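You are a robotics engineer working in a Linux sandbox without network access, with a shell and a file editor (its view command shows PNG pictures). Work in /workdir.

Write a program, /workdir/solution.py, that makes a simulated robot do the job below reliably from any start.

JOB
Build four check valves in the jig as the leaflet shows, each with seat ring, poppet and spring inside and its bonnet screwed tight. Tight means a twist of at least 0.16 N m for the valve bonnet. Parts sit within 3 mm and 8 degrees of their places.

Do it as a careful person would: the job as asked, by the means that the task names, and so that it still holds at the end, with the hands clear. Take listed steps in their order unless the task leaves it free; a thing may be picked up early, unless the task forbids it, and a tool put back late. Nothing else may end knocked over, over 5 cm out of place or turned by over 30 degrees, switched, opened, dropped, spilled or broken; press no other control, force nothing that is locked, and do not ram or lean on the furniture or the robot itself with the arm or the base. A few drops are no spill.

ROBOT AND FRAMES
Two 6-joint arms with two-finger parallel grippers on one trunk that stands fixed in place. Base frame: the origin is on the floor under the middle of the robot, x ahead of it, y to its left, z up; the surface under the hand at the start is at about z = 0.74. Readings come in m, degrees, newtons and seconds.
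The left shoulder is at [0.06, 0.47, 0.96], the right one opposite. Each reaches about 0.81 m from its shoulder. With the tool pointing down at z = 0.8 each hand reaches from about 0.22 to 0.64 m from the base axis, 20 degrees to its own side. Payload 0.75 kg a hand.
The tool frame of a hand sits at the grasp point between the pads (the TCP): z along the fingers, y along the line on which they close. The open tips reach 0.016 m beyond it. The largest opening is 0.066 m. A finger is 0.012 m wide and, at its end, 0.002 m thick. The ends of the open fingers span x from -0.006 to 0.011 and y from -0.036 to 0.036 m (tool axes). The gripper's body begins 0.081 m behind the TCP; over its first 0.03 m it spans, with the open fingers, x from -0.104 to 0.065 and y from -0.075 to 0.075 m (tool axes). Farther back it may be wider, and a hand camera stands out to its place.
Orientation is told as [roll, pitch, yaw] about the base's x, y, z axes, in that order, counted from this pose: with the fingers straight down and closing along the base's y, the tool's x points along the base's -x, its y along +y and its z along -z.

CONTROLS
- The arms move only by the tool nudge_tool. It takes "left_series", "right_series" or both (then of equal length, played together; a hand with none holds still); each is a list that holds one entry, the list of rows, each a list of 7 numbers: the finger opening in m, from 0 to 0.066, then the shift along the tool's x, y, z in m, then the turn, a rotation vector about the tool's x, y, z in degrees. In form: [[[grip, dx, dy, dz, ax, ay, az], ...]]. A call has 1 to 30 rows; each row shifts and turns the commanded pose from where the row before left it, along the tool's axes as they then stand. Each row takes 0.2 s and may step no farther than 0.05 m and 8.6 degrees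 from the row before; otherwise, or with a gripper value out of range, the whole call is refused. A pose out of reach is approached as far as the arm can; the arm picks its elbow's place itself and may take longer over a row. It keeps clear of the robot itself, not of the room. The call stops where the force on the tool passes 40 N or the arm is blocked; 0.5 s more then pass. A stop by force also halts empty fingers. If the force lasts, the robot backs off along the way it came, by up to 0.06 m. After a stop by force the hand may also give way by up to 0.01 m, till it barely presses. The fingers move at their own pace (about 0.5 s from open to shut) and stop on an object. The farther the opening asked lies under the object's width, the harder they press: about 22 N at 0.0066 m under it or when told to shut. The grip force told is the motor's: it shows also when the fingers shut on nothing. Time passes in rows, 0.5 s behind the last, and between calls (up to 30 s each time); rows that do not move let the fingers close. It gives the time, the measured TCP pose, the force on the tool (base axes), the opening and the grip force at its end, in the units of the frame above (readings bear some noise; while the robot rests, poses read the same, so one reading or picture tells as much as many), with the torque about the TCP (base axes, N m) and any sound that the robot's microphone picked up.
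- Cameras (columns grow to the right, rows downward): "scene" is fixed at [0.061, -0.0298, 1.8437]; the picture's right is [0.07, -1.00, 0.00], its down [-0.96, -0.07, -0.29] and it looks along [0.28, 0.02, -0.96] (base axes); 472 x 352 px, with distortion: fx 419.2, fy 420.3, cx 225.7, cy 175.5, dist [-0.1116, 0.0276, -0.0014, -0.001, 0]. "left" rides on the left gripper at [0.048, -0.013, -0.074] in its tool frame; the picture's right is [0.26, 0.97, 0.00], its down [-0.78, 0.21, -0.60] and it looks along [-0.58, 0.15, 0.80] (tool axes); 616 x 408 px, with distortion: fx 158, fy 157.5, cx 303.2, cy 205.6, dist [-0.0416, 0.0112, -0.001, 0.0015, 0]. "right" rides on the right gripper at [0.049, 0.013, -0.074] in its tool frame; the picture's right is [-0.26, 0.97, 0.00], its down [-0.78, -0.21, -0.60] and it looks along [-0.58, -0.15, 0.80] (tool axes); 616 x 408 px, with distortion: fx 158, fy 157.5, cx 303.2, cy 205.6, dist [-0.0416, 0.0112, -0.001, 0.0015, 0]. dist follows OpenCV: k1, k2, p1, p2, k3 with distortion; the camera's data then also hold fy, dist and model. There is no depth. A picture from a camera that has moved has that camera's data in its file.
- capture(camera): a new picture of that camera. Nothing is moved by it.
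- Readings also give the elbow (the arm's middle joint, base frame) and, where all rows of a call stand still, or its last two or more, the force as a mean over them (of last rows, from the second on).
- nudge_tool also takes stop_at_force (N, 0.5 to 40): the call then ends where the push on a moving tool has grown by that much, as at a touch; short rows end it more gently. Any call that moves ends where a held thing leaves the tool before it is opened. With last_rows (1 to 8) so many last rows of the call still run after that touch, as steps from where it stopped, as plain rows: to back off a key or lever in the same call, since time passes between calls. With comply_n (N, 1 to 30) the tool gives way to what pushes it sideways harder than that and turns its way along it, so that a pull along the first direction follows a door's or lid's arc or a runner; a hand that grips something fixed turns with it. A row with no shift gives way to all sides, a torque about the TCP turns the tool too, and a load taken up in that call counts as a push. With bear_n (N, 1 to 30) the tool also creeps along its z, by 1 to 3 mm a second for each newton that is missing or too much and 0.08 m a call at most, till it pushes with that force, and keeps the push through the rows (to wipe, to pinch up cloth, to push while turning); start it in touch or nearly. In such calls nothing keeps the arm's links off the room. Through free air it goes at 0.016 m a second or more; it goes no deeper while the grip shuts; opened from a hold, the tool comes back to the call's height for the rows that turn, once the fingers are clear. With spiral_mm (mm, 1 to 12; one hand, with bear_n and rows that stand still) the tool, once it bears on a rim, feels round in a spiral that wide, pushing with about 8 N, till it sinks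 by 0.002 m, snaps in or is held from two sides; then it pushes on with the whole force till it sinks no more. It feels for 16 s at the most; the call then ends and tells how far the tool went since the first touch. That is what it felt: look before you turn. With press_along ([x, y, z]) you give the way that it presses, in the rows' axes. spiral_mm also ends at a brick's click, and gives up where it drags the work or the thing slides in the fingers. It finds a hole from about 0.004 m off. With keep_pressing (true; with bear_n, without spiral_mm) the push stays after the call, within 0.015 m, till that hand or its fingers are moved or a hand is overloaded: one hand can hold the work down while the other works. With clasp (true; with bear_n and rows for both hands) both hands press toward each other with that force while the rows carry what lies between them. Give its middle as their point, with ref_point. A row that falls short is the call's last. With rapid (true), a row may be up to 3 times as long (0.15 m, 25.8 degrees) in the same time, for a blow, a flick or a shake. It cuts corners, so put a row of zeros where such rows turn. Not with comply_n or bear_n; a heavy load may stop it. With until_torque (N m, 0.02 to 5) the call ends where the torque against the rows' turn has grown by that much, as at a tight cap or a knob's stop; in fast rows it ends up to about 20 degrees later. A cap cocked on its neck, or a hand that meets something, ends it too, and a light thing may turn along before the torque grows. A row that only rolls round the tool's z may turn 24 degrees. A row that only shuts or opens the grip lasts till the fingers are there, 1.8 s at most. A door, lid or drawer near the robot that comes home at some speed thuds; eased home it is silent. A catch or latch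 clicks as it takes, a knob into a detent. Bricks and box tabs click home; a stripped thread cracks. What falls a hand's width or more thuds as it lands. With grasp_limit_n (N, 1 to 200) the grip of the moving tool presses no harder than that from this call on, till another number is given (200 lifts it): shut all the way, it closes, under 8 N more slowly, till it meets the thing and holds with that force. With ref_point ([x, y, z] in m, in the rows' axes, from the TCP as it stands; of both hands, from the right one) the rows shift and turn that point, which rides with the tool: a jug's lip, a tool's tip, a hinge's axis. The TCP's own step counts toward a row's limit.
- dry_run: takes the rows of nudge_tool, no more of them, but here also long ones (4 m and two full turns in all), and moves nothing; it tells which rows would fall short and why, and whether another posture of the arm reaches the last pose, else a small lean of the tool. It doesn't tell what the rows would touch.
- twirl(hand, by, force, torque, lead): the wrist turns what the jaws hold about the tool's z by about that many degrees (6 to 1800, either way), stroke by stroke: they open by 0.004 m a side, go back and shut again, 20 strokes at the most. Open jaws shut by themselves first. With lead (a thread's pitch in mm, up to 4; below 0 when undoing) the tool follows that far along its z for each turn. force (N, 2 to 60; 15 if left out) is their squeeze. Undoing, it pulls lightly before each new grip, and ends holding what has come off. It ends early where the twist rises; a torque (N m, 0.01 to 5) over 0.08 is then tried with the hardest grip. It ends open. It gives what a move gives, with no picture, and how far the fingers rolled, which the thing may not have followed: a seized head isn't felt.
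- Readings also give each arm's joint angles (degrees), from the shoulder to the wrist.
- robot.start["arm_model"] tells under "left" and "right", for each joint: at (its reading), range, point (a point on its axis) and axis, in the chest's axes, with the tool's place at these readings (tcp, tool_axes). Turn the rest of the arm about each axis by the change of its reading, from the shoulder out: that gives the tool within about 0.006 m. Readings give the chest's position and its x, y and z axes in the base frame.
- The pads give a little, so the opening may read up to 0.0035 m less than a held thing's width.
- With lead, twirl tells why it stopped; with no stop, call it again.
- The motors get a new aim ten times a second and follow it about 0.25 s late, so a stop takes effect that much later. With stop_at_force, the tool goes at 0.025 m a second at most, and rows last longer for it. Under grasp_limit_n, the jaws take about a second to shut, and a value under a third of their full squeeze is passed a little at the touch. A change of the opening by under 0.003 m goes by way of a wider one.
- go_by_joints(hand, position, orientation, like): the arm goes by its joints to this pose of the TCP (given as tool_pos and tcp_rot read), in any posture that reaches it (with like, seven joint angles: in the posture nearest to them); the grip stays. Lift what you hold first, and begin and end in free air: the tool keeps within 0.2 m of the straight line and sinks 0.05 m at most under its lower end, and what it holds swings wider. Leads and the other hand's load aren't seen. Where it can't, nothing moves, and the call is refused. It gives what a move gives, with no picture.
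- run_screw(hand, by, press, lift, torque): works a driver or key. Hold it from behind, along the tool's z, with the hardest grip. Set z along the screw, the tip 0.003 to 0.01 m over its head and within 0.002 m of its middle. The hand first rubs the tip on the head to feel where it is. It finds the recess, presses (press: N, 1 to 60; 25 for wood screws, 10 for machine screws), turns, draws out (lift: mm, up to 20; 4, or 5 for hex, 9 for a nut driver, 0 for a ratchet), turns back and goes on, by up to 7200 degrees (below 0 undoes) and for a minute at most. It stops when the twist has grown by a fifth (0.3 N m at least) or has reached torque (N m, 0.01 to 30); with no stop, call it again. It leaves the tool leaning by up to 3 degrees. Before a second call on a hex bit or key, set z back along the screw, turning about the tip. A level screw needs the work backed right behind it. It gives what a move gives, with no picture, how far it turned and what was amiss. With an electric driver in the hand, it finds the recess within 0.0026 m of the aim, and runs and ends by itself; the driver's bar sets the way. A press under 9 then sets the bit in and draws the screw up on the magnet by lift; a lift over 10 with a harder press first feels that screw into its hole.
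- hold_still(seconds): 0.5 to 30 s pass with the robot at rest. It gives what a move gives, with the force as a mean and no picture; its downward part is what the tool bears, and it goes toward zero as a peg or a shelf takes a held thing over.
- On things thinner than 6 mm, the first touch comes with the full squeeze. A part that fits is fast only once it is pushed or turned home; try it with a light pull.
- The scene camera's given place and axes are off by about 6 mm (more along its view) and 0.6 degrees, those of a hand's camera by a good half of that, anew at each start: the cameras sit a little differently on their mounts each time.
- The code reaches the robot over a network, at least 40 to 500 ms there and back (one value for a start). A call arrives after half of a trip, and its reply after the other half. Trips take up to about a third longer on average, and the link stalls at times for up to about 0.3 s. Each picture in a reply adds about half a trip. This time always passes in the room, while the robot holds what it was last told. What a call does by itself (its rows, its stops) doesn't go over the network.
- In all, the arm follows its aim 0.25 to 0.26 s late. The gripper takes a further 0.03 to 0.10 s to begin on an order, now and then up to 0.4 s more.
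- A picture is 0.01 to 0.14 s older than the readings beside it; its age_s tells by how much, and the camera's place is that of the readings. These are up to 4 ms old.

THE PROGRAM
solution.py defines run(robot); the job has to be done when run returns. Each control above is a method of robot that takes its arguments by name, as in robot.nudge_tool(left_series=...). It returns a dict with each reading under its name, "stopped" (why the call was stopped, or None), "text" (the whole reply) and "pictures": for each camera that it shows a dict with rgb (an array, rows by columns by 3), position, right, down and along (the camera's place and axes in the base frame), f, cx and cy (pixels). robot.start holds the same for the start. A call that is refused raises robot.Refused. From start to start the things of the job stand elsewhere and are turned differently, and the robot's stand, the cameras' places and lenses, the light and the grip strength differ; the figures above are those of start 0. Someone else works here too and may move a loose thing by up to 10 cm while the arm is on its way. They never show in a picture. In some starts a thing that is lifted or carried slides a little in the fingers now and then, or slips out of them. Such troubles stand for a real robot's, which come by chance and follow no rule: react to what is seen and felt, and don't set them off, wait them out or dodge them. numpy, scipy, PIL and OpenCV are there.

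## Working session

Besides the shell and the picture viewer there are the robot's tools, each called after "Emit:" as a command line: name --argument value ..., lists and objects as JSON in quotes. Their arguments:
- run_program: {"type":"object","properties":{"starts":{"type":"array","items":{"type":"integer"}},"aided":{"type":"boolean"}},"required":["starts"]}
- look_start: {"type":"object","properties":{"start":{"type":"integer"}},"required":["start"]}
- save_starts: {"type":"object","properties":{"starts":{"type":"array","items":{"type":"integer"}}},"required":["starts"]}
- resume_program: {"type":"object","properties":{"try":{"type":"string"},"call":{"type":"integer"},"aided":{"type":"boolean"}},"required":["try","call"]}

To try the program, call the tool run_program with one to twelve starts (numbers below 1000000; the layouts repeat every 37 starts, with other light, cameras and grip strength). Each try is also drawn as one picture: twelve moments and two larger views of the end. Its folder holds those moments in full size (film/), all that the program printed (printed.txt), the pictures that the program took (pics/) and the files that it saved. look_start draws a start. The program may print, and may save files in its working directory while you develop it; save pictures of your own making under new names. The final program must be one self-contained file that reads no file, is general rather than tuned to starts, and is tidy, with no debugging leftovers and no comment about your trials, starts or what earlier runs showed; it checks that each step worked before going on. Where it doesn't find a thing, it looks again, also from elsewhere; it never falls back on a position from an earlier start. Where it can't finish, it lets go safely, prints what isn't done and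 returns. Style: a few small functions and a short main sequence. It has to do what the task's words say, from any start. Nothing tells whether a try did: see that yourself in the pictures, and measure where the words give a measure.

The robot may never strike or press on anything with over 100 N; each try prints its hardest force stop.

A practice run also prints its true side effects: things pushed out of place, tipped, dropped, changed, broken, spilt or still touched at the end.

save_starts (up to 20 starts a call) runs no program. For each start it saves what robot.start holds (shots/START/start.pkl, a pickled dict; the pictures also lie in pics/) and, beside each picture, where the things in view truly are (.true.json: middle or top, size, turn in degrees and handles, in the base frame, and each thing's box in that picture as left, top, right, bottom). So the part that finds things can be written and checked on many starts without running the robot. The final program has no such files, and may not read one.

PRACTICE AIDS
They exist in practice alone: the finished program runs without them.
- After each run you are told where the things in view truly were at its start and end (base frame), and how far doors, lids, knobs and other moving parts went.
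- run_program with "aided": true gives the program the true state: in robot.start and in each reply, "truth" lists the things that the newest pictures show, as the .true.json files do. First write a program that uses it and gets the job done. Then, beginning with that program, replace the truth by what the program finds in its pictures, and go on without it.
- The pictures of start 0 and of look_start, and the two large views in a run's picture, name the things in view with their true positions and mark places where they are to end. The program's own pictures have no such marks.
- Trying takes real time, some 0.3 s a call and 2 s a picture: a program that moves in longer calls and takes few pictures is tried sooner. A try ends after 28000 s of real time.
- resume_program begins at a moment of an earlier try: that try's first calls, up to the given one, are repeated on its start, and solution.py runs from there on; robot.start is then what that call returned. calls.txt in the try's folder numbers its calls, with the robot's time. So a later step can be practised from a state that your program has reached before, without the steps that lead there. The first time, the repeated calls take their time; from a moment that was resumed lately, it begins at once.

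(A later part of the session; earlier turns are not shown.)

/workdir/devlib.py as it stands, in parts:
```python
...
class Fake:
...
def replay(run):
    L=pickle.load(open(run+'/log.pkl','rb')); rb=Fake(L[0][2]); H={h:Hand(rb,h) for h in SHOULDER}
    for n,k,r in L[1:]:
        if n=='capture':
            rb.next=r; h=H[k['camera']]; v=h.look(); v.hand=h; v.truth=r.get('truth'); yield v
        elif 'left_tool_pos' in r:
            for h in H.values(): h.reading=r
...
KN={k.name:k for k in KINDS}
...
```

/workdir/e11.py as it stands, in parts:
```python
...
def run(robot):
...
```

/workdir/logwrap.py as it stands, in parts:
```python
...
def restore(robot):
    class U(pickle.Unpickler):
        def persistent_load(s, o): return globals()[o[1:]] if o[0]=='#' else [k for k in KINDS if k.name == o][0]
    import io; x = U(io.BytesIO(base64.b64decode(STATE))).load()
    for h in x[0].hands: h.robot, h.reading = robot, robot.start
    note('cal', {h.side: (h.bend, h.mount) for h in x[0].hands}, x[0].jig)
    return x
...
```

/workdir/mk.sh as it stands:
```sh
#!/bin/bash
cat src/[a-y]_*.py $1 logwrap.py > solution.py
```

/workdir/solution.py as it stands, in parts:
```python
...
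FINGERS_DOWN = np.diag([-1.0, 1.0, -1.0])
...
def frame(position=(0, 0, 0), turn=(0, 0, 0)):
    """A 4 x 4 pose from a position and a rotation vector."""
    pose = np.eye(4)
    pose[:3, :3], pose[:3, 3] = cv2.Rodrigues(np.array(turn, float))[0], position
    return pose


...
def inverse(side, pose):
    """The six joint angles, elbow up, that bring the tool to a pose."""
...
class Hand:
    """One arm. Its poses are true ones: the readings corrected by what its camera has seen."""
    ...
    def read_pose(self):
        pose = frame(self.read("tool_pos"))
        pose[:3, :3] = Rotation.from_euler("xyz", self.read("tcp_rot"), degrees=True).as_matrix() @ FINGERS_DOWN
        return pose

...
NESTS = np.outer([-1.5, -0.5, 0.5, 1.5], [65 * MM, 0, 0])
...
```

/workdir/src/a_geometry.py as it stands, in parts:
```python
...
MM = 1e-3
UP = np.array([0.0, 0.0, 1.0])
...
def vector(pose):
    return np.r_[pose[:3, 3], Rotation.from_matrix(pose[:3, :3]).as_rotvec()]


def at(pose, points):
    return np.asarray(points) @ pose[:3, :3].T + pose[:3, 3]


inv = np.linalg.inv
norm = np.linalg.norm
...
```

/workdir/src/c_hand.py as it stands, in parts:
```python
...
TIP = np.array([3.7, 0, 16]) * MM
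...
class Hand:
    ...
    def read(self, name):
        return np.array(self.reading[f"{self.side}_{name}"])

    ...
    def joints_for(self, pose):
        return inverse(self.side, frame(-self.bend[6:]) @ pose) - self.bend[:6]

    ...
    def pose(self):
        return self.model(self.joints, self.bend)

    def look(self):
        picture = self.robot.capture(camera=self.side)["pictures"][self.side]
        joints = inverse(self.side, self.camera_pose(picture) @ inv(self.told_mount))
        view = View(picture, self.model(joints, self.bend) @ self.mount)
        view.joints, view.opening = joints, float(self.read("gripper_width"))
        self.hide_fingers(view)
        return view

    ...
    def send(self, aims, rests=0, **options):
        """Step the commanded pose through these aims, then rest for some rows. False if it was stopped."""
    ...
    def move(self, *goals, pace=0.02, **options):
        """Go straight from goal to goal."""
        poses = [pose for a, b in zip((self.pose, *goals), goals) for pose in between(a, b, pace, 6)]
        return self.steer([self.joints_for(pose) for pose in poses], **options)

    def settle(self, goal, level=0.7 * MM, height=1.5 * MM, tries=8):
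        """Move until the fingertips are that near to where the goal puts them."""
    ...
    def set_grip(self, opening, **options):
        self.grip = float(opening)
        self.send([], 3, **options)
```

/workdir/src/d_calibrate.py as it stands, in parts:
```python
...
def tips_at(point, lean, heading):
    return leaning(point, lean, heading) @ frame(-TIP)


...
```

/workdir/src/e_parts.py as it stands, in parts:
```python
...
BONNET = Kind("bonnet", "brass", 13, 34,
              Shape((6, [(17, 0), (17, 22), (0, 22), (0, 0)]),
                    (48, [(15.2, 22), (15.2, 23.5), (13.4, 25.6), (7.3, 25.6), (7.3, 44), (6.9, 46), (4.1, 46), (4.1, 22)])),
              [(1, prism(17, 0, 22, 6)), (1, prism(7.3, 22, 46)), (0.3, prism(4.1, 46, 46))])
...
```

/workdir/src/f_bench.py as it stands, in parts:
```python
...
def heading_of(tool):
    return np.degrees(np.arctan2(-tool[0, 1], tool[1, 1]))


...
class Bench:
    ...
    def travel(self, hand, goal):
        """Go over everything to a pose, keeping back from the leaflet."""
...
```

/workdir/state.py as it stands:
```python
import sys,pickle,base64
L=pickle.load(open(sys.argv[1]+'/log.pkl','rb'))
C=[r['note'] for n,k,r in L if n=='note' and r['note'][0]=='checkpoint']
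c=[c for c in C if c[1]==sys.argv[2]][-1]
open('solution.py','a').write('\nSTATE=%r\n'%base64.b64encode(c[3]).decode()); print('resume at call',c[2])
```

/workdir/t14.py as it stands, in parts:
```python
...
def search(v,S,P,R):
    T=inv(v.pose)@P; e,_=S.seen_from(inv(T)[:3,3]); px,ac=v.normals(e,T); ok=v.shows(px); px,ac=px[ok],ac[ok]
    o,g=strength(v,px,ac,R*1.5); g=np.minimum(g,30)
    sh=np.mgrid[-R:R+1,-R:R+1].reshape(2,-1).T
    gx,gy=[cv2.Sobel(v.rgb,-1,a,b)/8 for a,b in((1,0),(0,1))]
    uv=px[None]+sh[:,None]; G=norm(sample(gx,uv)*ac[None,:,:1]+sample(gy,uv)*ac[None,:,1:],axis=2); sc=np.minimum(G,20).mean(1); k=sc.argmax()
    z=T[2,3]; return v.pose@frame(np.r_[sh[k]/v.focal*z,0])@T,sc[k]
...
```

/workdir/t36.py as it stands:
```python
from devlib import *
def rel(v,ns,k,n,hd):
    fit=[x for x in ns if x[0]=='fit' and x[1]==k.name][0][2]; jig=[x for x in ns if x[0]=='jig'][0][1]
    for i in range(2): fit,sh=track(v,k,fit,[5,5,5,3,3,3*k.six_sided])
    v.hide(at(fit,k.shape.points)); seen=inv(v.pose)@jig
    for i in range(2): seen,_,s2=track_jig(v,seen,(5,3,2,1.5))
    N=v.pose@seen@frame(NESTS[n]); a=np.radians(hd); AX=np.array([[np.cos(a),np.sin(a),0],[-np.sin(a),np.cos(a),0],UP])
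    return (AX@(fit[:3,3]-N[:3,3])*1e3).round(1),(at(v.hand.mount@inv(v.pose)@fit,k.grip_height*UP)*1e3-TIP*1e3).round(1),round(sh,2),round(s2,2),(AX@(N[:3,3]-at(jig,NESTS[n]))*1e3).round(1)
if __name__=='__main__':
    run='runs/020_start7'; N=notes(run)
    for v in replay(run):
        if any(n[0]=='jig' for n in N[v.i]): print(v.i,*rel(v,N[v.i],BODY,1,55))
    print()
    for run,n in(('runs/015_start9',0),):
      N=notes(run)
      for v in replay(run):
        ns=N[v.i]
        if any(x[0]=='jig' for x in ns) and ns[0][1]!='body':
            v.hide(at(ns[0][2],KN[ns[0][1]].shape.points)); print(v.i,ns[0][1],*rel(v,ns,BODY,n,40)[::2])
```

```bash
cd /workdir && python - <<'E'
s=open('devlib.py').read()
s+='''
_load=pickle.load
def load_log(run):
    L=_load(open(run+'/log.pkl','rb'))
    if len(L[0][2].get('pictures',{}))<3:
        st=_load(open(sorted(glob.glob('/workdir/runs/0*_start'+run.split('start')[1]+'/log.pkl'),key=lambda f:(len(_load(open(f,'rb'))[0][2].get('pictures',{}))==3,f))[-1],'rb'))[0][2]
        L[0]=('start',{},st)
    return L
'''
s=s.replace("L=pickle.load(open(run+'/log.pkl','rb'));","L=load_log(run);")
open('devlib.py','w').write(s)
E
python t36.py
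```

```text
3 [ 3.1 -3.7 34.5] [-0.9 -0.1 -1.1] 0.74 0.94 [-1.4 -0.4  1.5]
7 [ 5.4  1.4 14.7] [-1.  -0.2 -0.8] 0.7 0.9 [-1.6 -0.4  1.3]
14 [ 7.9 -0.2 10.5] [-1.  -0.2 -0.6] 0.66 0.89 [-1.4 -0.4  1.2]
34 [ 5.7 -0.5 10.7] [-1.  -0.1 -0.7] 0.67 0.89 [-1.5 -0.4  1.2]
49 [ 4.9 -0.  10.6] [-1.  -0.1 -0.6] 0.67 0.88 [-1.5 -0.4  1.2]
64 [ 4.1 -0.5 13. ] [-1.  -0.2 -0.8] 0.69 0.88 [-1.5 -0.4  1.3]
79 [ 3.4 -0.5 10.3] [-1.1 -0.2 -0.5] 0.63 0.88 [-1.6 -0.4  1.3]
97 [-0.5  0.7  6.6] [-1.1 -0.2 -0.3] 0.57 0.87 [-1.7 -0.3  1.3]
113 [0.3 0.1 5. ] [-1.1 -0.2 -0.4] 0.56 0.87 [-1.6 -0.3  1.2]
130 [-0.  -0.1  5.4] [-1.1 -0.2 -0.4] 0.57 0.89 [-1.7 -0.3  1.2]
140 [-3.  -1.  10.2] [-1.1 -0.2 -0.5] 0.69 0.88 [-1.5 -0.5  1.1]
152 [ 2.5  3.5 10.3] [-1.  -0.3 -0.4] 0.66 0.9 [-1.4 -0.3  0.9]
166 [1.2 0.7 9.4] [-0.9 -0.2 -0.7] 0.64 0.9 [-1.5 -0.4  1. ]
178 [ 2.3  0.6 12.4] [-1.1 -0.2 -0.5] 0.65 0.88 [-1.5 -0.3  1.2]
192 [-0.6  0.2  4.7] [-1.1 -0.2 -0.3] 0.58 0.87 [-1.7 -0.4  1.2]
204 [ 0.9 -0.8  9. ] [-1.  -0.2 -0.6] 0.64 0.9 [-1.6 -0.4  1.2]
212 [ 2.6 -4.2 13.9] [-1.  -0.2 -0.7] 0.73 0.9 [-1.5 -0.4  1.3]

129 seat ring [-0.3  0.   1.9] 0.59 [-2.1 -1.1  2. ]
134 seat ring [0.3 0.2 0.9] 0.5 [-1.9 -1.   1.7]
158 seat ring [ 0.4 -0.2  1. ] 0.55 [-2.  -1.   1.8]
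192 seat ring [ 0.2 -0.   0.7] 0.58 [-2. -1.  2.]
213 seat ring [0.2 0.2 1. ] 0.48 [-1.9 -1.   1.6]
237 poppet [ 0.8  0.3 -0.6] 0.55 [-2.  -1.   2.5]
242 poppet [0.3 0.2 0.6] 0.55 [-2.  -1.   2.1]
260 poppet [ 1.  -0.3  0.5] 0.48 [-1.9 -1.   1.6]
283 spring [-0.6 -0.1  1.9] 0.58 [-1.9 -1.   2.5]
288 spring [-0.8 -0.5  0.9] 0.56 [-2.  -1.   2.3]
303 spring [-1.  -0.2  1.4] 0.53 [-1.9 -1.   1.7]
331 bonnet [-0.7 -0.2  1. ] 0.55 [-2.  -1.   1.7]
336 bonnet [-0.6 -0.1  0.5] 0.55 [-2.  -1.   1.3]
347 bonnet [-0.1 -0.2  0.8] 0.49 [-2.1 -1.1  1.1]
```

```bash
cd /workdir && cat > e12.py <<'E'
def mm(p): return (np.asarray(p)*1e3).round(1)
def tb(robot,p):
    T=[t for t in robot.truth or [] if norm(np.array(t['centre'][:2])-p[:2])<.02 and t['name'] in('valve bonnet','valve body')]
    return [(t['name'][6:],t['foot_top_z'][0],t['yaw']) for t in T]
def state(h,body):
    w=at(inv(body)@h.pose,TIP); M=h.read('moment')
    return 'at %s hd %.1f Mv %.2f Mz %.2f w %.1f g %.0f'%(mm(w),heading_of(h.pose),M[2],M@h.pose[:3,2],h.read('gripper_width')*1e3,h.read('grasp_force'))
def run(robot):
    B,h,bonnet,body,z=restore(robot); lean=35; z=.030
    def goal(hd): return tips_at(body[:3,3]+(z+BONNET.grip_height)*UP,lean,hd)
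    def turn(a,**o):
        ok=h.move(*[goal(x) for x in np.linspace(heading_of(h.pose),a,int(abs(heading_of(h.pose)-a)/5)+2)[1:]],learn=.3,rests=4,**o); print('   ',ok,state(h,body)); return ok
    for s in range(3):
        h.set_grip(0); print('g',state(h,body)); ok=turn(10,until_torque=.25); h.look(); print(tb(robot,body[:3,3]))
        if not ok: break
        h.set_grip(.052); turn(70); h.settle(goal(70),1*MM,1*MM,3)
    for i in range(3): h.send([],6); print('   rest',state(h,body))
    for limit in (10,15,200,200):
        h.set_grip(.052); v=h.look(); t=tb(robot,body[:3,3]); hd=60+(t[1][2]+0-60)%60-30; print(limit,t,hd); turn(hd); h.settle(goal(hd),1*MM,1*MM,3)
        h.set_grip(0,grasp_limit_n=limit); print('g',state(h,body))
        for a in (4,8,12,17,24,32): turn(hd-a)
    h.set_grip(.052); h.look(); print(tb(robot,body[:3,3]))
E
./mk.sh e12.py; python state.py runs/018_start9 s15
```

```text
resume at call 100
```

Emit:
resume_program --try "018_start9" --call 362 --aided true

```text
start 9: the program ran to its end; ended at 596 s after 74 calls; force stops 1, the hardest at 40 N; side effects: none; picture: runs/022_start9/film.png
truly, at the start (base frame, m): valve body middle [0.351, 0.424, 0.76], turned -104.0 degrees; valve body middle [0.387, -0.016, 0.76], turned -120.0 degrees; valve body middle [0.338, 0.148, 0.76], turned -106.0 degrees; valve body middle [0.613, -0.017, 0.76], turned 2.0 degrees; seat ring middle [0.382, 0.089, 0.744], turned 91.0 degrees; seat ring middle [0.317, -0.075, 0.744], turned -55.0 degrees; seat ring middle [0.474, -0.37, 0.744], turned 44.0 degrees; seat ring middle [0.425, -0.076, 0.744], turned 151.0 degrees; poppet middle [0.333, 0.023, 0.753], turned 178.0 degrees; poppet middle [0.302, -0.207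, 0.753], turned -58.0 degrees; poppet middle [0.41, -0.216, 0.757], turned -118.0 degrees; poppet middle [0.375, -0.079, 0.753], turned -177.0 degrees; valve spring middle [0.583, -0.33, 0.75], turned 156.0 degrees; valve spring middle [0.333, -0.021, 0.75], turned -34.0 degrees; valve spring middle [0.545, -0.169, 0.754], turned 96.0 degrees; valve spring middle [0.462, -0.229, 0.754], turned 88.0 degrees
truly, at the end (base frame, m): valve body middle [0.351, 0.424, 0.76], turned -104.0 degrees; valve body middle [0.578, -0.055, 0.767], turned -37.0 degrees; valve body middle [0.338, 0.148, 0.76], turned -106.0 degrees; valve body middle [0.613, -0.017, 0.76], turned 3.0 degrees; seat ring middle [0.382, 0.089, 0.744], turned 91.0 degrees; seat ring middle [0.577, -0.055, 0.767], turned -93.0 degrees; seat ring middle [0.474, -0.37, 0.744], turned 44.0 degrees; seat ring middle [0.425, -0.076, 0.744], turned 151.0 degrees; poppet middle [0.333, 0.023, 0.753], turned 178.0 degrees; poppet middle [0.302, -0.207, 0.753], turned -58.0 degrees; poppet middle [0.593, -0.053, 0.76], turned -68.0 degrees; poppet middle [0.375, -0.079, 0.753], turned -177.0 degrees; valve spring middle [0.583, -0.33, 0.75], turned 156.0 degrees; valve spring middle [0.333, -0.021, 0.75], turned -34.0 degrees; valve spring middle [0.545, -0.169, 0.754], turned 96.0 degrees; valve bonnet middle [0.378, 0.242, 0.767], turned -138.0 degrees
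0 [('body', 0.752, -154.0), ('bonnet', 0.78, 126.0)] 36.0
    True at [ 5.8 -3.2 62.4] hd 36.2 Mv 0.01 Mz -0.07 w 51.6 g 0
g at [ 0.9 -0.5 45.1] hd 36.4 Mv 0.00 Mz -0.07 w 33.8 g 9
    True at [ 0.7 -0.4 45.2] hd 32.8 Mv 0.38 Mz -0.19 w 34.6 g 11
    True at [ 1.2 -1.4 45.2] hd 28.6 Mv 0.50 Mz -0.37 w 35.9 g 12
    True at [ 1.2 -1.8 45.5] hd 24.1 Mv 0.37 Mz -0.14 w 37.0 g 11
    True at [ 0.5 -0.6 45.2] hd 19.2 Mv 0.43 Mz -0.23 w 38.1 g 12
    True at [ 0.5 -1.2 45. ] hd 12.1 Mv 0.39 Mz -0.25 w 38.9 g 12
    True at [-0.1 -0.1 44.4] hd 3.9 Mv 0.38 Mz -0.22 w 38.9 g 9
15 [('body', 0.752, -154.0), ('bonnet', 0.78, 126.0)] 36.0
    True at [ 0.4 -0.5 44.5] hd 35.3 Mv -0.10 Mz 0.08 w 51.8 g 0
g at [ 1.1 -1.2 43.9] hd 35.8 Mv 0.05 Mz -0.10 w 34.0 g 13
    True at [ 0.8 -0.5 44.2] hd 32.6 Mv 0.37 Mz -0.14 w 34.3 g 14
    True at [ 0.8 -0.7 43.9] hd 29.0 Mv 0.47 Mz -0.40 w 35.4 g 17
    True at [ 0.3  0.7 43.7] hd 24.2 Mv 0.30 Mz -0.37 w 36.7 g 17
    True at [ 0.   1.6 43.7] hd 19.2 Mv 0.41 Mz -0.32 w 37.8 g 17
    True at [ 0.2 -0.4 43.5] hd 12.1 Mv 0.48 Mz -0.26 w 38.6 g 17
    True at [ 0.2 -0.  43.2] hd 3.6 Mv 0.38 Mz -0.15 w 38.9 g 15
200 [('body', 0.752, -154.0), ('bonnet', 0.78, 126.0)] 36.0
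    True at [-0.4 -0.4 43.1] hd 35.0 Mv -0.04 Mz -0.03 w 51.8 g 0
g at [ 0.9 -0.1 44.2] hd 36.1 Mv 0.00 Mz -0.05 w 33.5 g 33
    True at [ 0.9  0.1 44.5] hd 33.6 Mv 0.69 Mz -0.46 w 33.8 g 33
    True at [ 1.3 -0.6 44.5] hd 30.6 Mv 1.17 Mz -0.79 w 34.6 g 33
    True at [ 1.1 -0.4 44. ] hd 25.8 Mv 1.00 Mz -0.67 w 35.9 g 33
    True at [ 0.7  0.3 43.8] hd 19.8 Mv 0.90 Mz -0.56 w 37.5 g 33
    True at [ 0.5 -1.1 43.8] hd 12.6 Mv 0.87 Mz -0.54 w 38.3 g 33
    True at [ 0.   0.4 43.3] hd 3.2 Mv 0.56 Mz -0.29 w 38.6 g 33
200 [('body', 0.752, -154.0), ('bonnet', 0.78, 126.0)] 36.0
    True at [-1.2 -1.1 42.5] hd 34.4 Mv -0.02 Mz -0.04 w 52.4 g 0
g at [ 0.3 -0.2 43.6] hd 35.5 Mv 0.01 Mz -0.07 w 33.8 g 34
    True at [ 0.8  0.  43.5] hd 33.4 Mv 0.80 Mz -0.50 w 34.0 g 33
    True at [ 0.3  0.6 43.7] hd 29.8 Mv 1.08 Mz -0.79 w 34.8 g 33
    True at [ 0.2  0.9 43.5] hd 25.6 Mv 1.00 Mz -0.80 w 35.9 g 33
    True at [ 0.   1.6 43.2] hd 20.1 Mv 1.07 Mz -0.72 w 37.0 g 33
    True at [-0.   3.6 43. ] hd 12.5 Mv 0.99 Mz -0.63 w 37.8 g 33
   ! 74 nudge_tool stopped in row 4 (right hand): the force on the tool passed its limit at 40 N (the readings are from after the stop); the commanded pose is now the measured one []
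    False at [-0.5  4.9 36.5] hd 6.2 Mv -0.14 Mz -0.08 w 13.5 g 0
[]
```

```bash
cd /workdir && cut -c1-200 runs/022_start9/printed.txt | head -32
```

```text
g at [-0.1  0.7 42.6] hd 71.2 Mv -0.09 Mz 0.05 w 34.0 g 33
    True at [ 0.1  0.8 42. ] hd 9.9 Mv 0.18 Mz 0.05 w 33.8 g 32
[('body', 0.752, -154.0), ('bonnet', 0.78, -143.0)]
    True at [ 0.7 -1.8 43.5] hd 69.9 Mv -0.16 Mz -0.03 w 51.8 g 0
g at [ 0.2  0.3 42.5] hd 70.2 Mv -0.19 Mz 0.03 w 33.8 g 33
    True at [ 0.4  0.8 42. ] hd 9.8 Mv 0.25 Mz -0.13 w 33.8 g 33
[('body', 0.752, -154.0), ('bonnet', 0.78, 158.0)]
    True at [-1.6 -0.3 43.3] hd 69.7 Mv -0.17 Mz -0.04 w 51.8 g 0
g at [ 0.4  0.5 42.7] hd 70.0 Mv 0.11 Mz 0.04 w 33.5 g 33
   ! 19 nudge_tool stopped in row 10 (right hand): the torque grew by the amount asked; the commanded pose is now the measured one []
    False at [ 0.6  0.2 42.7] hd 35.8 Mv -0.07 Mz -0.01 w 33.8 g 33
[('body', 0.752, -154.0), ('bonnet', 0.78, 126.0)]
   rest at [ 0.5  0.2 42.7] hd 35.8 Mv -0.04 Mz -0.03 w 33.8 g 33
   rest at [ 0.5  0.2 42.7] hd 35.8 Mv -0.01 Mz -0.04 w 33.8 g 33
   rest at [ 0.4  0.3 42.8] hd 35.8 Mv 0.01 Mz -0.06 w 33.8 g 33
10 [('body', 0.752, -154.0), ('bonnet', 0.78, 126.0)] 36.0
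    True at [ 5.8 -3.2 62.4] hd 36.2 Mv 0.01 Mz -0.07 w 51.6 g 0
g at [ 0.9 -0.5 45.1] hd 36.4 Mv 0.00 Mz -0.07 w 33.8 g 9
    True at [ 0.7 -0.4 45.2] hd 32.8 Mv 0.38 Mz -0.19 w 34.6 g 11
    True at [ 1.2 -1.4 45.2] hd 28.6 Mv 0.50 Mz -0.37 w 35.9 g 12
    True at [ 1.2 -1.8 45.5] hd 24.1 Mv 0.37 Mz -0.14 w 37.0 g 11
    True at [ 0.5 -0.6 45.2] hd 19.2 Mv 0.43 Mz -0.23 w 38.1 g 12
    True at [ 0.5 -1.2 45. ] hd 12.1 Mv 0.39 Mz -0.25 w 38.9 g 12
    True at [-0.1 -0.1 44.4] hd 3.9 Mv 0.38 Mz -0.22 w 38.9 g 9
15 [('body', 0.752, -154.0), ('bonnet', 0.78, 126.0)] 36.0
    True at [ 0.4 -0.5 44.5] hd 35.3 Mv -0.10 Mz 0.08 w 51.8 g 0
g at [ 1.1 -1.2 43.9] hd 35.8 Mv 0.05 Mz -0.10 w 34.0 g 13
    True at [ 0.8 -0.5 44.2] hd 32.6 Mv 0.37 Mz -0.14 w 34.3 g 14
    True at [ 0.8 -0.7 43.9] hd 29.0 Mv 0.47 Mz -0.40 w 35.4 g 17
    True at [ 0.3  0.7 43.7] hd 24.2 Mv 0.30 Mz -0.37 w 36.7 g 17
    True at [ 0.   1.6 43.7] hd 19.2 Mv 0.41 Mz -0.32 w 37.8 g 17
    True at [ 0.2 -0.4 43.5] hd 12.1 Mv 0.48 Mz -0.26 w 38.6 g 17
```

```bash
cd /workdir && cat > t37.py <<'E'
from devlib import *
import base64,io,re
def state_of(run):
    src=open(run+'/solution.py').read(); m=re.search(r"STATE='(.*)'",src)
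    if not m: return None
    class U(pickle.Unpickler):
        def persistent_load(s,o): return globals()[o[1:]] if o[0]=='#' else KN[o]
    return U(io.BytesIO(base64.b64decode(m.group(1)))).load()
for run,side,n0 in (('runs/022_start9','right',1),('runs/019_start9','right',1),('runs/015_start2','left',2),('runs/015_start2','right',2)):
    L=load_log(run); h=Hand(Fake(L[0][2]),side); x=state_of(run); rows=[]
    if x: h.aim=x[1].aim
    for i,(n,k,r) in enumerate(L):
        if n=='go_by_joints' and k['hand']==side: h.aim=frame(k['position']); h.aim[:3,:3]=Rotation.from_euler('xyz',k['orientation'],degrees=True).as_matrix()@FINGERS_DOWN
        if n!='nudge_tool' or side+'_series' not in k: continue
        h.reading=r
        for w in k[side+'_series'][0]: h.aim=h.aim@frame(w[1:4],np.radians(w[4:]))
        rows.append((i,r['stopped'],np.degrees(inverse(side,h.aim)-h.joints).round(2),np.degrees(h.joints).round(1)))
        if r['stopped']: h.aim=h.read_pose()
    S=[j for j,r in enumerate(rows) if r[1]][:1]; print(run,side)
    for j in S:
        for r in rows[j-2:j+9]+rows[j+20:j+24]: print('  ',r[0],(r[1] or '')[28:60],r[2],r[3][[1,2,4]])
E
python t37.py
```

```text
runs/022_start9 right
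   16  [ 0.21 -2.47 -0.58  0.03 -0.09  0.02] [47.4 71.7 37.5]
   17  [ 0.03 -2.44 -0.51  0.41 -0.08 -0.15] [47.4 71.6 37.5]
   18 d): the torque grew by the amoun [  5.36   3.25  -7.99 -23.34  14.36  45.49] [44.5 77.3 25.7]
   20  [ 0.06  0.02 -0.05 -0.39  0.07  0.32] [44.5 77.4 25.7]
   21  [ 0.06  0.02 -0.05 -0.39  0.07  0.32] [44.5 77.4 25.7]
   22  [ 0.06  0.09 -0.2  -0.29  0.25  0.22] [44.4 77.5 25.5]
   23  [ 0.03  0.07 -0.18 -0.01  0.22 -0.22] [44.4 77.5 25.5]
   25  [-0.26 -1.33 -0.29  0.13  0.29 -0.25] [42.6 77.9 24.2]
   26  [-0.2   1.12 -0.85  0.28  0.77 -0.52] [43.2 77.9 24.5]
   27  [-0.16  1.03 -0.76  0.35  0.72 -0.63] [43.8 77.8 24.8]
   28  [-0.05  1.1  -0.48 -0.05  0.56 -0.3 ] [44.  77.8 24.9]
   41  [ 0.1  -0.84 -0.7   0.24  0.89 -0.37] [44.3 78.  24.1]
   42  [-0.02  1.27 -1.14  1.15  1.37 -0.23] [44.4 77.6 25.6]
   43  [ 0.    1.1  -0.63  0.48  0.74  1.16] [45.  76.3 28.1]
   44  [-0.16  1.18 -0.71  0.85  0.42  0.22] [45.4 75.5 30.5]
runs/019_start9 right
   77  [ 0.13 -0.83 -0.4   0.14  0.05 -0.14] [45.3 76.4 45. ]
   78  [ 0.08 -3.41 -0.33  0.02 -0.22  0.18] [41.7 75.2 50.5]
   82 ): the held thing left the tool; [-3.39  8.44 -6.74 -2.   -4.26  6.9 ] [47.6 52.1 69.2]
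   86  [-0.2   2.68 -0.7  -0.31 -0.01  0.74] [54.1 47.3 62.2]
   90  [-0.33  2.95 -0.43 -0.33  0.45  0.58] [54.6 47.6 61.6]
   91  [-0.24  2.68 -0.77 -0.25  0.42  0.45] [55.2 47.4 62.2]
   92  [-0.18  2.92 -0.54 -0.3   0.24  0.44] [55.3 47.4 62. ]
   93  [ 0.01  2.77 -0.82 -0.15  0.45  0.27] [55.8 47.7 62.1]
   94  [-0.06  2.71 -0.95 -0.05  0.39  0.16] [56.2 47.5 62.1]
   95  [-0.04  2.86 -0.54 -0.05  0.44  0.13] [56.4 47.1 62.1]
   96  [-0.09  3.11 -1.13 -0.05  1.08  0.16] [56.5 48.4 61.5]
   110  [-0.39  0.08 -0.29 -0.35  0.34  0.1 ] [57.9 45.6 63.5]
   111  [-0.37  0.07  0.4  -0.38 -0.22  0.34] [57.8 45.9 63. ]
   112  [-0.32  0.04  0.58 -0.46 -0.3   0.42] [57.8 46.  62.9]
   113  [-0.27  0.03  0.08 -0.44  0.09  0.42] [57.8 46.8 62.4]
runs/015_start2 left
runs/015_start2 right
   76  [0.27 3.89 1.98 0.75 1.36 0.82] [53.4 58.4 45.3]
   77  [0.34 4.46 2.16 0.83 2.1  1.64] [53.4 58.5 45.1]
   78 ): the force on the tool passed  [0.47 5.08 2.49 1.04 2.25 2.06] [53.3 58.4 45.4]
   79  [0.4  4.43 1.23 0.8  1.38 1.17] [54.  59.7 46.3]
   80  [0.47 4.73 0.17 0.59 0.49 0.69] [54.  59.7 46.5]
   81 ): the force on the tool passed  [ 0.5   4.7   0.44  0.78  0.09 -0.13] [54.3 59.  46.7]
   82  [0.51 4.84 0.29 0.64 0.51 0.98] [54.2 59.4 46.2]
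   85  [0.54 4.94 0.06 0.23 0.17 1.61] [54.3 59.2 46.5]
   86  [0.53 5.03 0.06 0.51 0.01 0.91] [54.3 59.2 46.4]
   87  [0.5  5.18 0.   0.92 0.   0.08] [54.3 59.2 46.2]
   88 ): the force on the tool passed  [ 0.64  5.28 -0.1   0.76 -0.02  0.48] [54.3 59.1 46.2]
   107  [ 0.17  3.7  -0.23 -0.67 -0.27  0.77] [47.1 68.9 45.4]
   111  [-0.29  3.85 -0.59 -0.68  0.17  0.85] [47.3 68.6 45.1]
   112  [-0.36  2.41 -0.33 -0.78  0.31  0.5 ] [47.5 68.1 45.3]
   113  [-0.44  0.94 -0.19 -0.78  0.15 -0.02] [47.5 68.2 45.2]
```

```bash
cd /workdir && cat > e13.py <<'E'
def run(robot):
    global JOINT_FRICTION
    B,=restore(robot); h=B.hands[1]; h.grip=0; rng=np.random.default_rng(0); P=at(B.jig,NESTS[1])+.07*UP; F0=JOINT_FRICTION.copy()
    send0=h.send
    for lean,hd in ((20,50),):
      B.travel(h,tips_at(P,lean,hd)); h.settle(tips_at(P,lean,hd),1*MM,1*MM,5)
      for name,rows,rests,fr,learn in (('as is',1,0,1,.5),('4 rows',4,0,1,.5),('4 rows, wrist .4',4,0,.4,.5),('1 row, wrist .4',1,0,.4,.5),('8 rows',8,0,1,.5),('4 rows, learn .2',4,0,1,.2),('4 rows rests',4,3,1,.2)):
        JOINT_FRICTION=F0*[1,1,1,fr,fr,fr]
        def send(aims,r=0,**o):
            d=vector(inv(h.aim)@aims[0]); return send0([h.aim@frame(d[:3]*k/rows,d[3:]*k/rows) for k in range(1,rows)]+aims,rests,**o)
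        h.send=send; E=[]; Q=[]
        for i in range(36):
            g=tips_at(P+rng.normal(size=3)*[.0007,.0007,0]-UP*(i%4)*.003,lean,hd); h.move(g,learn=learn); a=np.radians(hd)
            E.append(np.array([[np.cos(a),np.sin(a),0],[-np.sin(a),np.cos(a),0],UP])@(at(h.pose,TIP)-at(g,TIP))*1e3); Q.append(np.degrees(h.joints-h.joints_for(g)))
        E=np.array(E)[4:]; k=np.arange(32)%4>0; print(name,'rms down',np.sqrt((E[k]**2).mean(0)).round(2),'mean',E[k].mean(0).round(2),'up',np.sqrt((E[~k]**2).mean(0)).round(2),'joints',np.std(Q[4:],0).round(2))
E
./mk.sh e13.py; python state.py runs/019_start7 setup
```

```text
resume at call 52
```

Emit:
resume_program --try "019_start7" --call 52

```text
start 7: the program ran to its end; ended at 457 s after 255 calls; force stops 0; side effects: none; picture: runs/023_start7/film.png
truly, at the start (base frame, m): valve body middle [0.308, 0.137, 0.76], turned -82.0 degrees; valve body middle [0.348, 0.276, 0.764], turned -72.0 degrees; valve body middle [0.518, 0.291, 0.764], turned 94.0 degrees; valve body middle [0.411, 0.135, 0.76], turned 95.0 degrees; seat ring middle [0.298, -0.055, 0.744], turned 114.0 degrees; seat ring middle [0.313, -0.213, 0.748], turned -133.0 degrees; seat ring middle [0.404, -0.127, 0.744], turned -82.0 degrees; seat ring middle [0.386, -0.394, 0.744], turned -132.0 degrees; poppet middle [0.401, -0.014, 0.753], turned 38.0 degrees; poppet middle [0.35, -0.28, 0.757], turned 154.0 degrees; poppet middle [0.516, -0.294, 0.757], turned 75.0 degrees; poppet middle [0.603, -0.328, 0.753], turned -140.0 degrees; valve spring middle [0.274, 0.009, 0.75], turned 44.0 degrees; valve spring middle [0.344, -0.327, 0.754], turned 78.0 degrees; valve spring middle [0.289, -0.127, 0.75], turned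 -177.0 degrees; valve spring middle [0.358, -0.089, 0.75], turned -144.0 degrees
truly, at the end (base frame, m): valve body middle [0.308, 0.137, 0.76], turned -82.0 degrees; valve body middle [0.348, 0.276, 0.764], turned -72.0 degrees; valve body middle [0.518, 0.291, 0.764], turned 94.0 degrees; valve body middle [0.411, 0.135, 0.76], turned 95.0 degrees; seat ring middle [0.298, -0.055, 0.744], turned 114.0 degrees; seat ring middle [0.313, -0.213, 0.748], turned -133.0 degrees; seat ring middle [0.404, -0.127, 0.744], turned -82.0 degrees; seat ring middle [0.386, -0.394, 0.744], turned -132.0 degrees; poppet middle [0.401, -0.014, 0.753], turned 38.0 degrees; poppet middle [0.35, -0.28, 0.757], turned 154.0 degrees; poppet middle [0.516, -0.294, 0.757], turned 75.0 degrees; poppet middle [0.603, -0.328, 0.753], turned -140.0 degrees; valve spring middle [0.274, 0.009, 0.75], turned 44.0 degrees; valve spring middle [0.344, -0.327, 0.754], turned 78.0 degrees; valve spring middle [0.289, -0.127, 0.75], turned -177.0 degrees; valve spring middle [0.358, -0.089, 0.75], turned -144.0 degrees
as is rms down [1.05 0.69 1.59] mean [0.06 0.18 0.1 ] up [0.86 0.54 1.  ] joints [0.07 0.19 0.28 0.12 0.27 0.15]
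4 rows rms down [1.17 0.66 1.42] mean [ 0.45 -0.02  0.39] up [1.25 0.7  1.35] joints [0.07 0.14 0.26 0.21 0.33 0.19]
4 rows, wrist .4 rms down [0.64 0.45 1.23] mean [-0.01 -0.14 -0.04] up [0.73 0.37 0.99] joints [0.06 0.18 0.29 0.16 0.29 0.15]
1 row, wrist .4 rms down [1.24 0.56 1.6 ] mean [-0.14 -0.03  0.21] up [0.93 0.93 1.65] joints [0.07 0.23 0.4  0.14 0.28 0.2 ]
8 rows rms down [0.93 0.59 1.15] mean [ 0.38  0.04 -0.06] up [1.24 0.73 1.15] joints [0.06 0.17 0.25 0.21 0.35 0.24]
4 rows, learn .2 rms down [0.83 0.63 1.22] mean [ 0.26 -0.01  0.26] up [1.   0.72 1.06] joints [0.06 0.1  0.21 0.16 0.29 0.21]
4 rows rests rms down [0.82 0.57 1.43] mean [ 0.21 -0.09  0.19] up [0.78 0.62 1.18] joints [0.05 0.17 0.34 0.14 0.4  0.15]
```

```bash
cd /workdir; ls; cat mk.sh; wc -l src/*.py; cat src/a_geometry.py src/b_view.py
```

```text
armdev.py
base.py
devlib.py
e1.py
e10.py
e11.py
e12.py
e13.py
e2.py
e3.py
e4.py
e5.py
e6.py
e7.py
e8.py
e9.py
fitbox.py
kin.py
lib.py
logwrap.py
mk.sh
pics
plot.py
runs
shots
solution.py
src
st015.txt
start0
state.py
t1.pkl
t1.py
t10.py
t11.py
t12.py
t13.py
t14.py
t15.py
t16.py
t17.py
t18.py
t19.py
t2.pkl
t2.py
t20.pkl
t20.py
t21.py
t22.py
t23.py
t24.py
t25.py
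t26.py
t27.py
t28.py
t29.py
t3.py
t30.py
t31.py
t32.py
t33.py
t34.py
t35.py
t36.py
t37.py
t4.pkl
t4.py
t5.py
t6.py
t7.py
t8.py
t9.py
up.py
v
vis.py
#!/bin/bash
cat src/[a-y]_*.py $1 logwrap.py > solution.py
   83 src/a_geometry.py
  123 src/b_view.py
  139 src/c_hand.py
  137 src/d_calibrate.py
  128 src/e_parts.py
   89 src/f_bench.py
  699 total
import cv2
import numpy as np
from scipy.spatial.transform import Rotation

MM = 1e-3
UP = np.array([0.0, 0.0, 1.0])
TABLE = 0.74
SHOULDER = {"left": np.array([0.06, 0.47, 0.96]), "right": np.array([0.06, -0.47, 0.96])}
UPPER_ARM, ELBOW_BEND, FOREARM, WRIST = np.hypot(0.06, 0.3), np.arctan2(0.06, 0.3), 0.3, 0.1994
FINGERS_DOWN = np.diag([-1.0, 1.0, -1.0])


class Stuck(Exception):
    """A step that could not be done."""


# ---------------------------------------------------------------- geometry

def frame(position=(0, 0, 0), turn=(0, 0, 0)):
    """A 4 x 4 pose from a position and a rotation vector."""
    pose = np.eye(4)
    pose[:3, :3], pose[:3, 3] = cv2.Rodrigues(np.array(turn, float))[0], position
    return pose


def vector(pose):
    return np.r_[pose[:3, 3], Rotation.from_matrix(pose[:3, :3]).as_rotvec()]


def at(pose, points):
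    return np.asarray(points) @ pose[:3, :3].T + pose[:3, 3]


inv = np.linalg.inv
norm = np.linalg.norm


def unit(v):
    return v / np.maximum(norm(v, axis=-1, keepdims=True), 1e-12)


def between(a, b, metres, degrees):
    """Poses from a (left out) to b in even steps no longer than given."""
    d = vector(inv(a) @ b)
    n = int(max(1, np.ceil(norm(d[:3]) / metres), np.ceil(np.degrees(norm(d[3:])) / degrees)))
    return [a @ frame(d[:3] * k / n, d[3:] * k / n) for k in range(1, n + 1)]


def leaning(position, lean, heading):
    """A tool pose with level closing line whose fingers lean out towards heading (degrees)."""
    pose = frame(position)
    pose[:3, :3] = Rotation.from_euler("yz", [-lean, heading], degrees=True).as_matrix() @ FINGERS_DOWN
    return pose


def forward(side, joints):
    pose = frame(SHOULDER[side])
    for angle, axis, link in zip(joints, (2, 1, 1, 2, 1, 2), ([0, 0, 0], [0, 0, 0], [0.06, 0, 0.3],
                                                              [0, 0, FOREARM], [0, 0, 0], [0, 0, 0])):
        pose = pose @ frame(link, np.eye(3)[axis] * angle)
    return pose @ frame([0, 0, WRIST])


def inverse(side, pose):
    """The six joint angles, elbow up, that bring the tool to a pose."""
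    wrist = pose[:3, 3] - WRIST * pose[:3, 2] - SHOULDER[side]
    out, span, waist = np.hypot(*wrist[:2]), norm(wrist), np.arctan2(wrist[1], wrist[0])
    upper = np.arctan2(out, wrist[2]) - np.arccos(
        np.clip((UPPER_ARM ** 2 + span ** 2 - FOREARM ** 2) / (2 * UPPER_ARM * span), -1, 1))
    fore = np.arctan2(out - UPPER_ARM * np.sin(upper), wrist[2] - UPPER_ARM * np.cos(upper))
    rest = Rotation.from_euler("ZY", [waist, fore]).inv() * Rotation.from_matrix(pose[:3, :3])
    return np.r_[waist, upper - ELBOW_BEND, fore - upper + ELBOW_BEND, rest.as_euler("ZYZ")]


def least_squares(errors, x, spread, prior=0, scale=None, rounds=3):
    """Gauss-Newton with a normal prior; errors beyond scale count less. Gives x and its information."""
    for _ in range(rounds):
        e = errors(x)
        slope = np.array([(errors(x + d) - e) / 1e-6 for d in np.eye(len(x)) * 1e-6])
        weighted = slope if scale is None else slope / (1 + (e / scale) ** 2)
        information = weighted @ slope.T + np.diag(np.power(spread, -2.0))
        x = x - np.linalg.solve(information, weighted @ e + (x - prior) / np.square(spread))
    return x, information


# ---------------------------------------------------------------- pictures and edge models

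class View:
    """A hand camera's picture, the camera's pose, and the pixels that show nothing useful."""

    def __init__(self, picture, pose):
        self.rgb, self.pose = picture["rgb"].astype(np.float32), pose
        self.focal = np.array([picture["f"], picture["fy"]])
        self.centre = np.array([picture["cx"], picture["cy"]])
        self.lens = np.array(picture["dist"], float)
        self.hidden = np.zeros(self.rgb.shape[:2], np.uint8)

    def pixel(self, points, pose=None):
        """Where points show that are given in the world, or in a frame with this pose in the camera's."""
        p = at(inv(self.pose) if pose is None else pose, points)
        x, y = np.moveaxis(np.clip(p[..., :2] / np.maximum(p[..., 2:], MM), -3, 3), -1, 0)
        (k1, k2, p1, p2), r = self.lens[:4], x * x + y * y
        bend = 1 + k1 * r + k2 * r * r
        return self.centre + self.focal * np.stack([x * bend + 2 * p1 * x * y + p2 * (r + 2 * x * x),
                                                    y * bend + 2 * p2 * x * y + p1 * (r + 2 * y * y)], -1)

    def shows(self, pixels):
        i = np.round(pixels).astype(int)
        inside = np.clip(i, 3, np.array(self.hidden.shape[::-1]) - 4)
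        return (i == inside).all(-1) & (self.hidden[inside[..., 1], inside[..., 0]] == 0)

    def hide(self, points, pose=None, margin=2):
        hull = cv2.convexHull(np.round(self.pixel(points, pose)).astype(np.int32))
        cv2.fillConvexPoly(self.hidden, hull, 1)
        cv2.polylines(self.hidden, [hull], True, 1, 2 * margin + 1)

    def normals(self, edges, pose):
        """The pixels of edge points and the outward direction across the edge at each."""
        pixels = self.pixel(edges[:, :3], pose)
        along = unit(self.pixel(edges[:, :3] + 1e-4 * edges[:, 3:6], pose) - pixels)
        outward = self.pixel(edges[:, :3] + 1e-4 * edges[:, 6:9], pose) - pixels
        across = np.c_[along[:, 1], -along[:, 0]]
        return pixels, across * np.where((outward * across).sum(1) < 0, -1, 1)[:, None]


def sample(image, pixels):
    pixels = pixels.astype(np.float32)
    return cv2.remap(image, pixels[..., 0], pixels[..., 1], cv2.INTER_CUBIC, borderMode=cv2.BORDER_REPLICATE)


def steps_across(image, pixels, across, reach):
    """Offsets up to reach pixels along each direction, and the image's rise (or change of colour) there.

    Steps are placed in linear light, where blur does not shift them, and sized in grey levels."""
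    offsets = np.arange(-reach - 1, reach + 1.1, 0.5)
    light = sample(image ** 2.2, pixels[:, None] + across[:, None] * offsets[:, None])
    level = np.maximum(light.mean(1, keepdims=True), 20 ** 2.2)
    rise = (light[:, 2:] - light[:, :-2]) / (2.2 * level ** (1.2 / 2.2))
    return offsets[1:-1], rise if image.ndim == 2 else norm(rise, axis=2)


def nearest_step(offsets, strength):
    """For each line the offset and strength of the strongest step, near ones preferred."""
    before, here, after = strength[:, :-2], strength[:, 1:-1], strength[:, 2:]
    peaks = here * (here >= before) * (here >= after)
    k = np.arange(len(here)), np.argmax(peaks * np.exp(-(offsets[1:-1] / offsets[-2]) ** 2), 1)
    fine = (before[k] - after[k]) / np.minimum(before[k] - 2 * here[k] + after[k], -1e-6)
    return offsets[1:-1][k[1]] + np.clip(fine / 4, -0.25, 0.25), peaks[k]


def line(a, b, outward, count):
    """Edge points (place, direction, outward side) on a straight edge given in mm."""
    a, b = np.array(a) * MM, np.array(b) * MM
    return np.c_[np.linspace(a, b, count), np.tile(np.r_[unit(b - a), outward], (count, 1))]


class Shape:
    """A solid of round (48-sided) and six-sided pieces; each is a loop of (radius, height) in mm."""

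    def __init__(self, *pieces):
        self.edges = np.vstack([self.edges_of(sides, np.array(loop) * MM) for sides, loop in pieces])
        self.points = self.edges[:, :3]
        self.sections = []
        for sides, loop in pieces:
            section = np.zeros((260, 160), np.uint8)
            cv2.fillPoly(section, [np.round(np.array(loop) * 64).astype(np.int32)], 1, shift=4)
            self.sections.append((sides, cv2.erode(section, np.ones((3, 3))) > 0))

    @staticmethod
    def edges_of(sides, loop):
        """Rows of place, direction, the two faces' normals and kind (0 smooth, 1 ridge, 2 groove)."""
        angle = np.arange(sides) * 2 * np.pi / sides
        out, round_ = np.c_[np.cos(angle), np.sin(angle), 0 * angle], np.c_[-np.sin(angle), np.cos(angle), 0 * angle]
        half, run = np.tan(np.pi / sides), np.roll(loop, -1, 0) - loop
        faces = [dz * out - dr * UP for dr, dz in unit(run)]
        rows = []
        for j, (r, z) in enumerate(loop):
            ridge = run[j - 1, 0] * run[j, 1] > run[j - 1, 1] * run[j, 0]
            for f in (np.linspace(-0.8, 0.8, 8) if sides == 6 else [0]) if r else []:
                rows.append(np.c_[r * (out + f * half * round_) + z * UP, round_, faces[j - 1], faces[j],
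                                  np.full(sides, 1 if ridge else 2)])
            count = int(run[j, 1] / (1.3 * MM))
            for f in (np.arange(count) + 0.5) / max(count, 1):
                corner, (r1, z1) = out + half * round_, loop[j] + f * run[j]
                rows.append(np.c_[r1 * corner + z1 * UP, unit(run[j, 0] * corner + run[j, 1] * UP), faces[j],
                                  np.roll(faces[j], -1, 0), np.full(sides, sides == 6)])
        return np.vstack(rows)

    def blocks(self, points, direction):
        """Which rays from these points along these directions run into the solid."""
        p = points[:, None] + unit(direction)[:, None] * (np.arange(1, 60, 1.3) * MM)[:, None]
        x, y, row = np.abs(p[..., 0]), np.abs(p[..., 1]), np.clip(p[..., 2] * 4000 + 0.5, -1, 259).astype(int)
        hit = np.zeros(len(points), bool)
        for sides, section in self.sections:
            radius = np.maximum(x, 0.5 * x + 0.866 * y) if sides == 6 else np.hypot(x, y)
            hit |= (section[row, np.minimum(radius * 4000 + 0.5, 159).astype(int)] & (p[..., 2] > 0)).any(1)
        return hit

    def seen_from(self, eye):
        """The edges in sight (place, direction, outward side), and which of them lie on the outline."""
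        e = self.edges
        first, second = (((eye - e[:, :3]) * e[:, k:k + 3]).sum(1) > 0 for k in (6, 9))
        keep = np.where(first ^ second, e[:, 12] < 2, first & (e[:, 12] > 0))
        keep[keep] = ~self.blocks(e[keep, :3], eye - e[keep, :3])
        e, rim = e[keep], (first ^ second)[keep]
        return np.c_[e[:, :6], e[:, 6:9] + e[:, 9:12]], rim & ~self.blocks(e[:, :3], e[:, :3] - eye)
```

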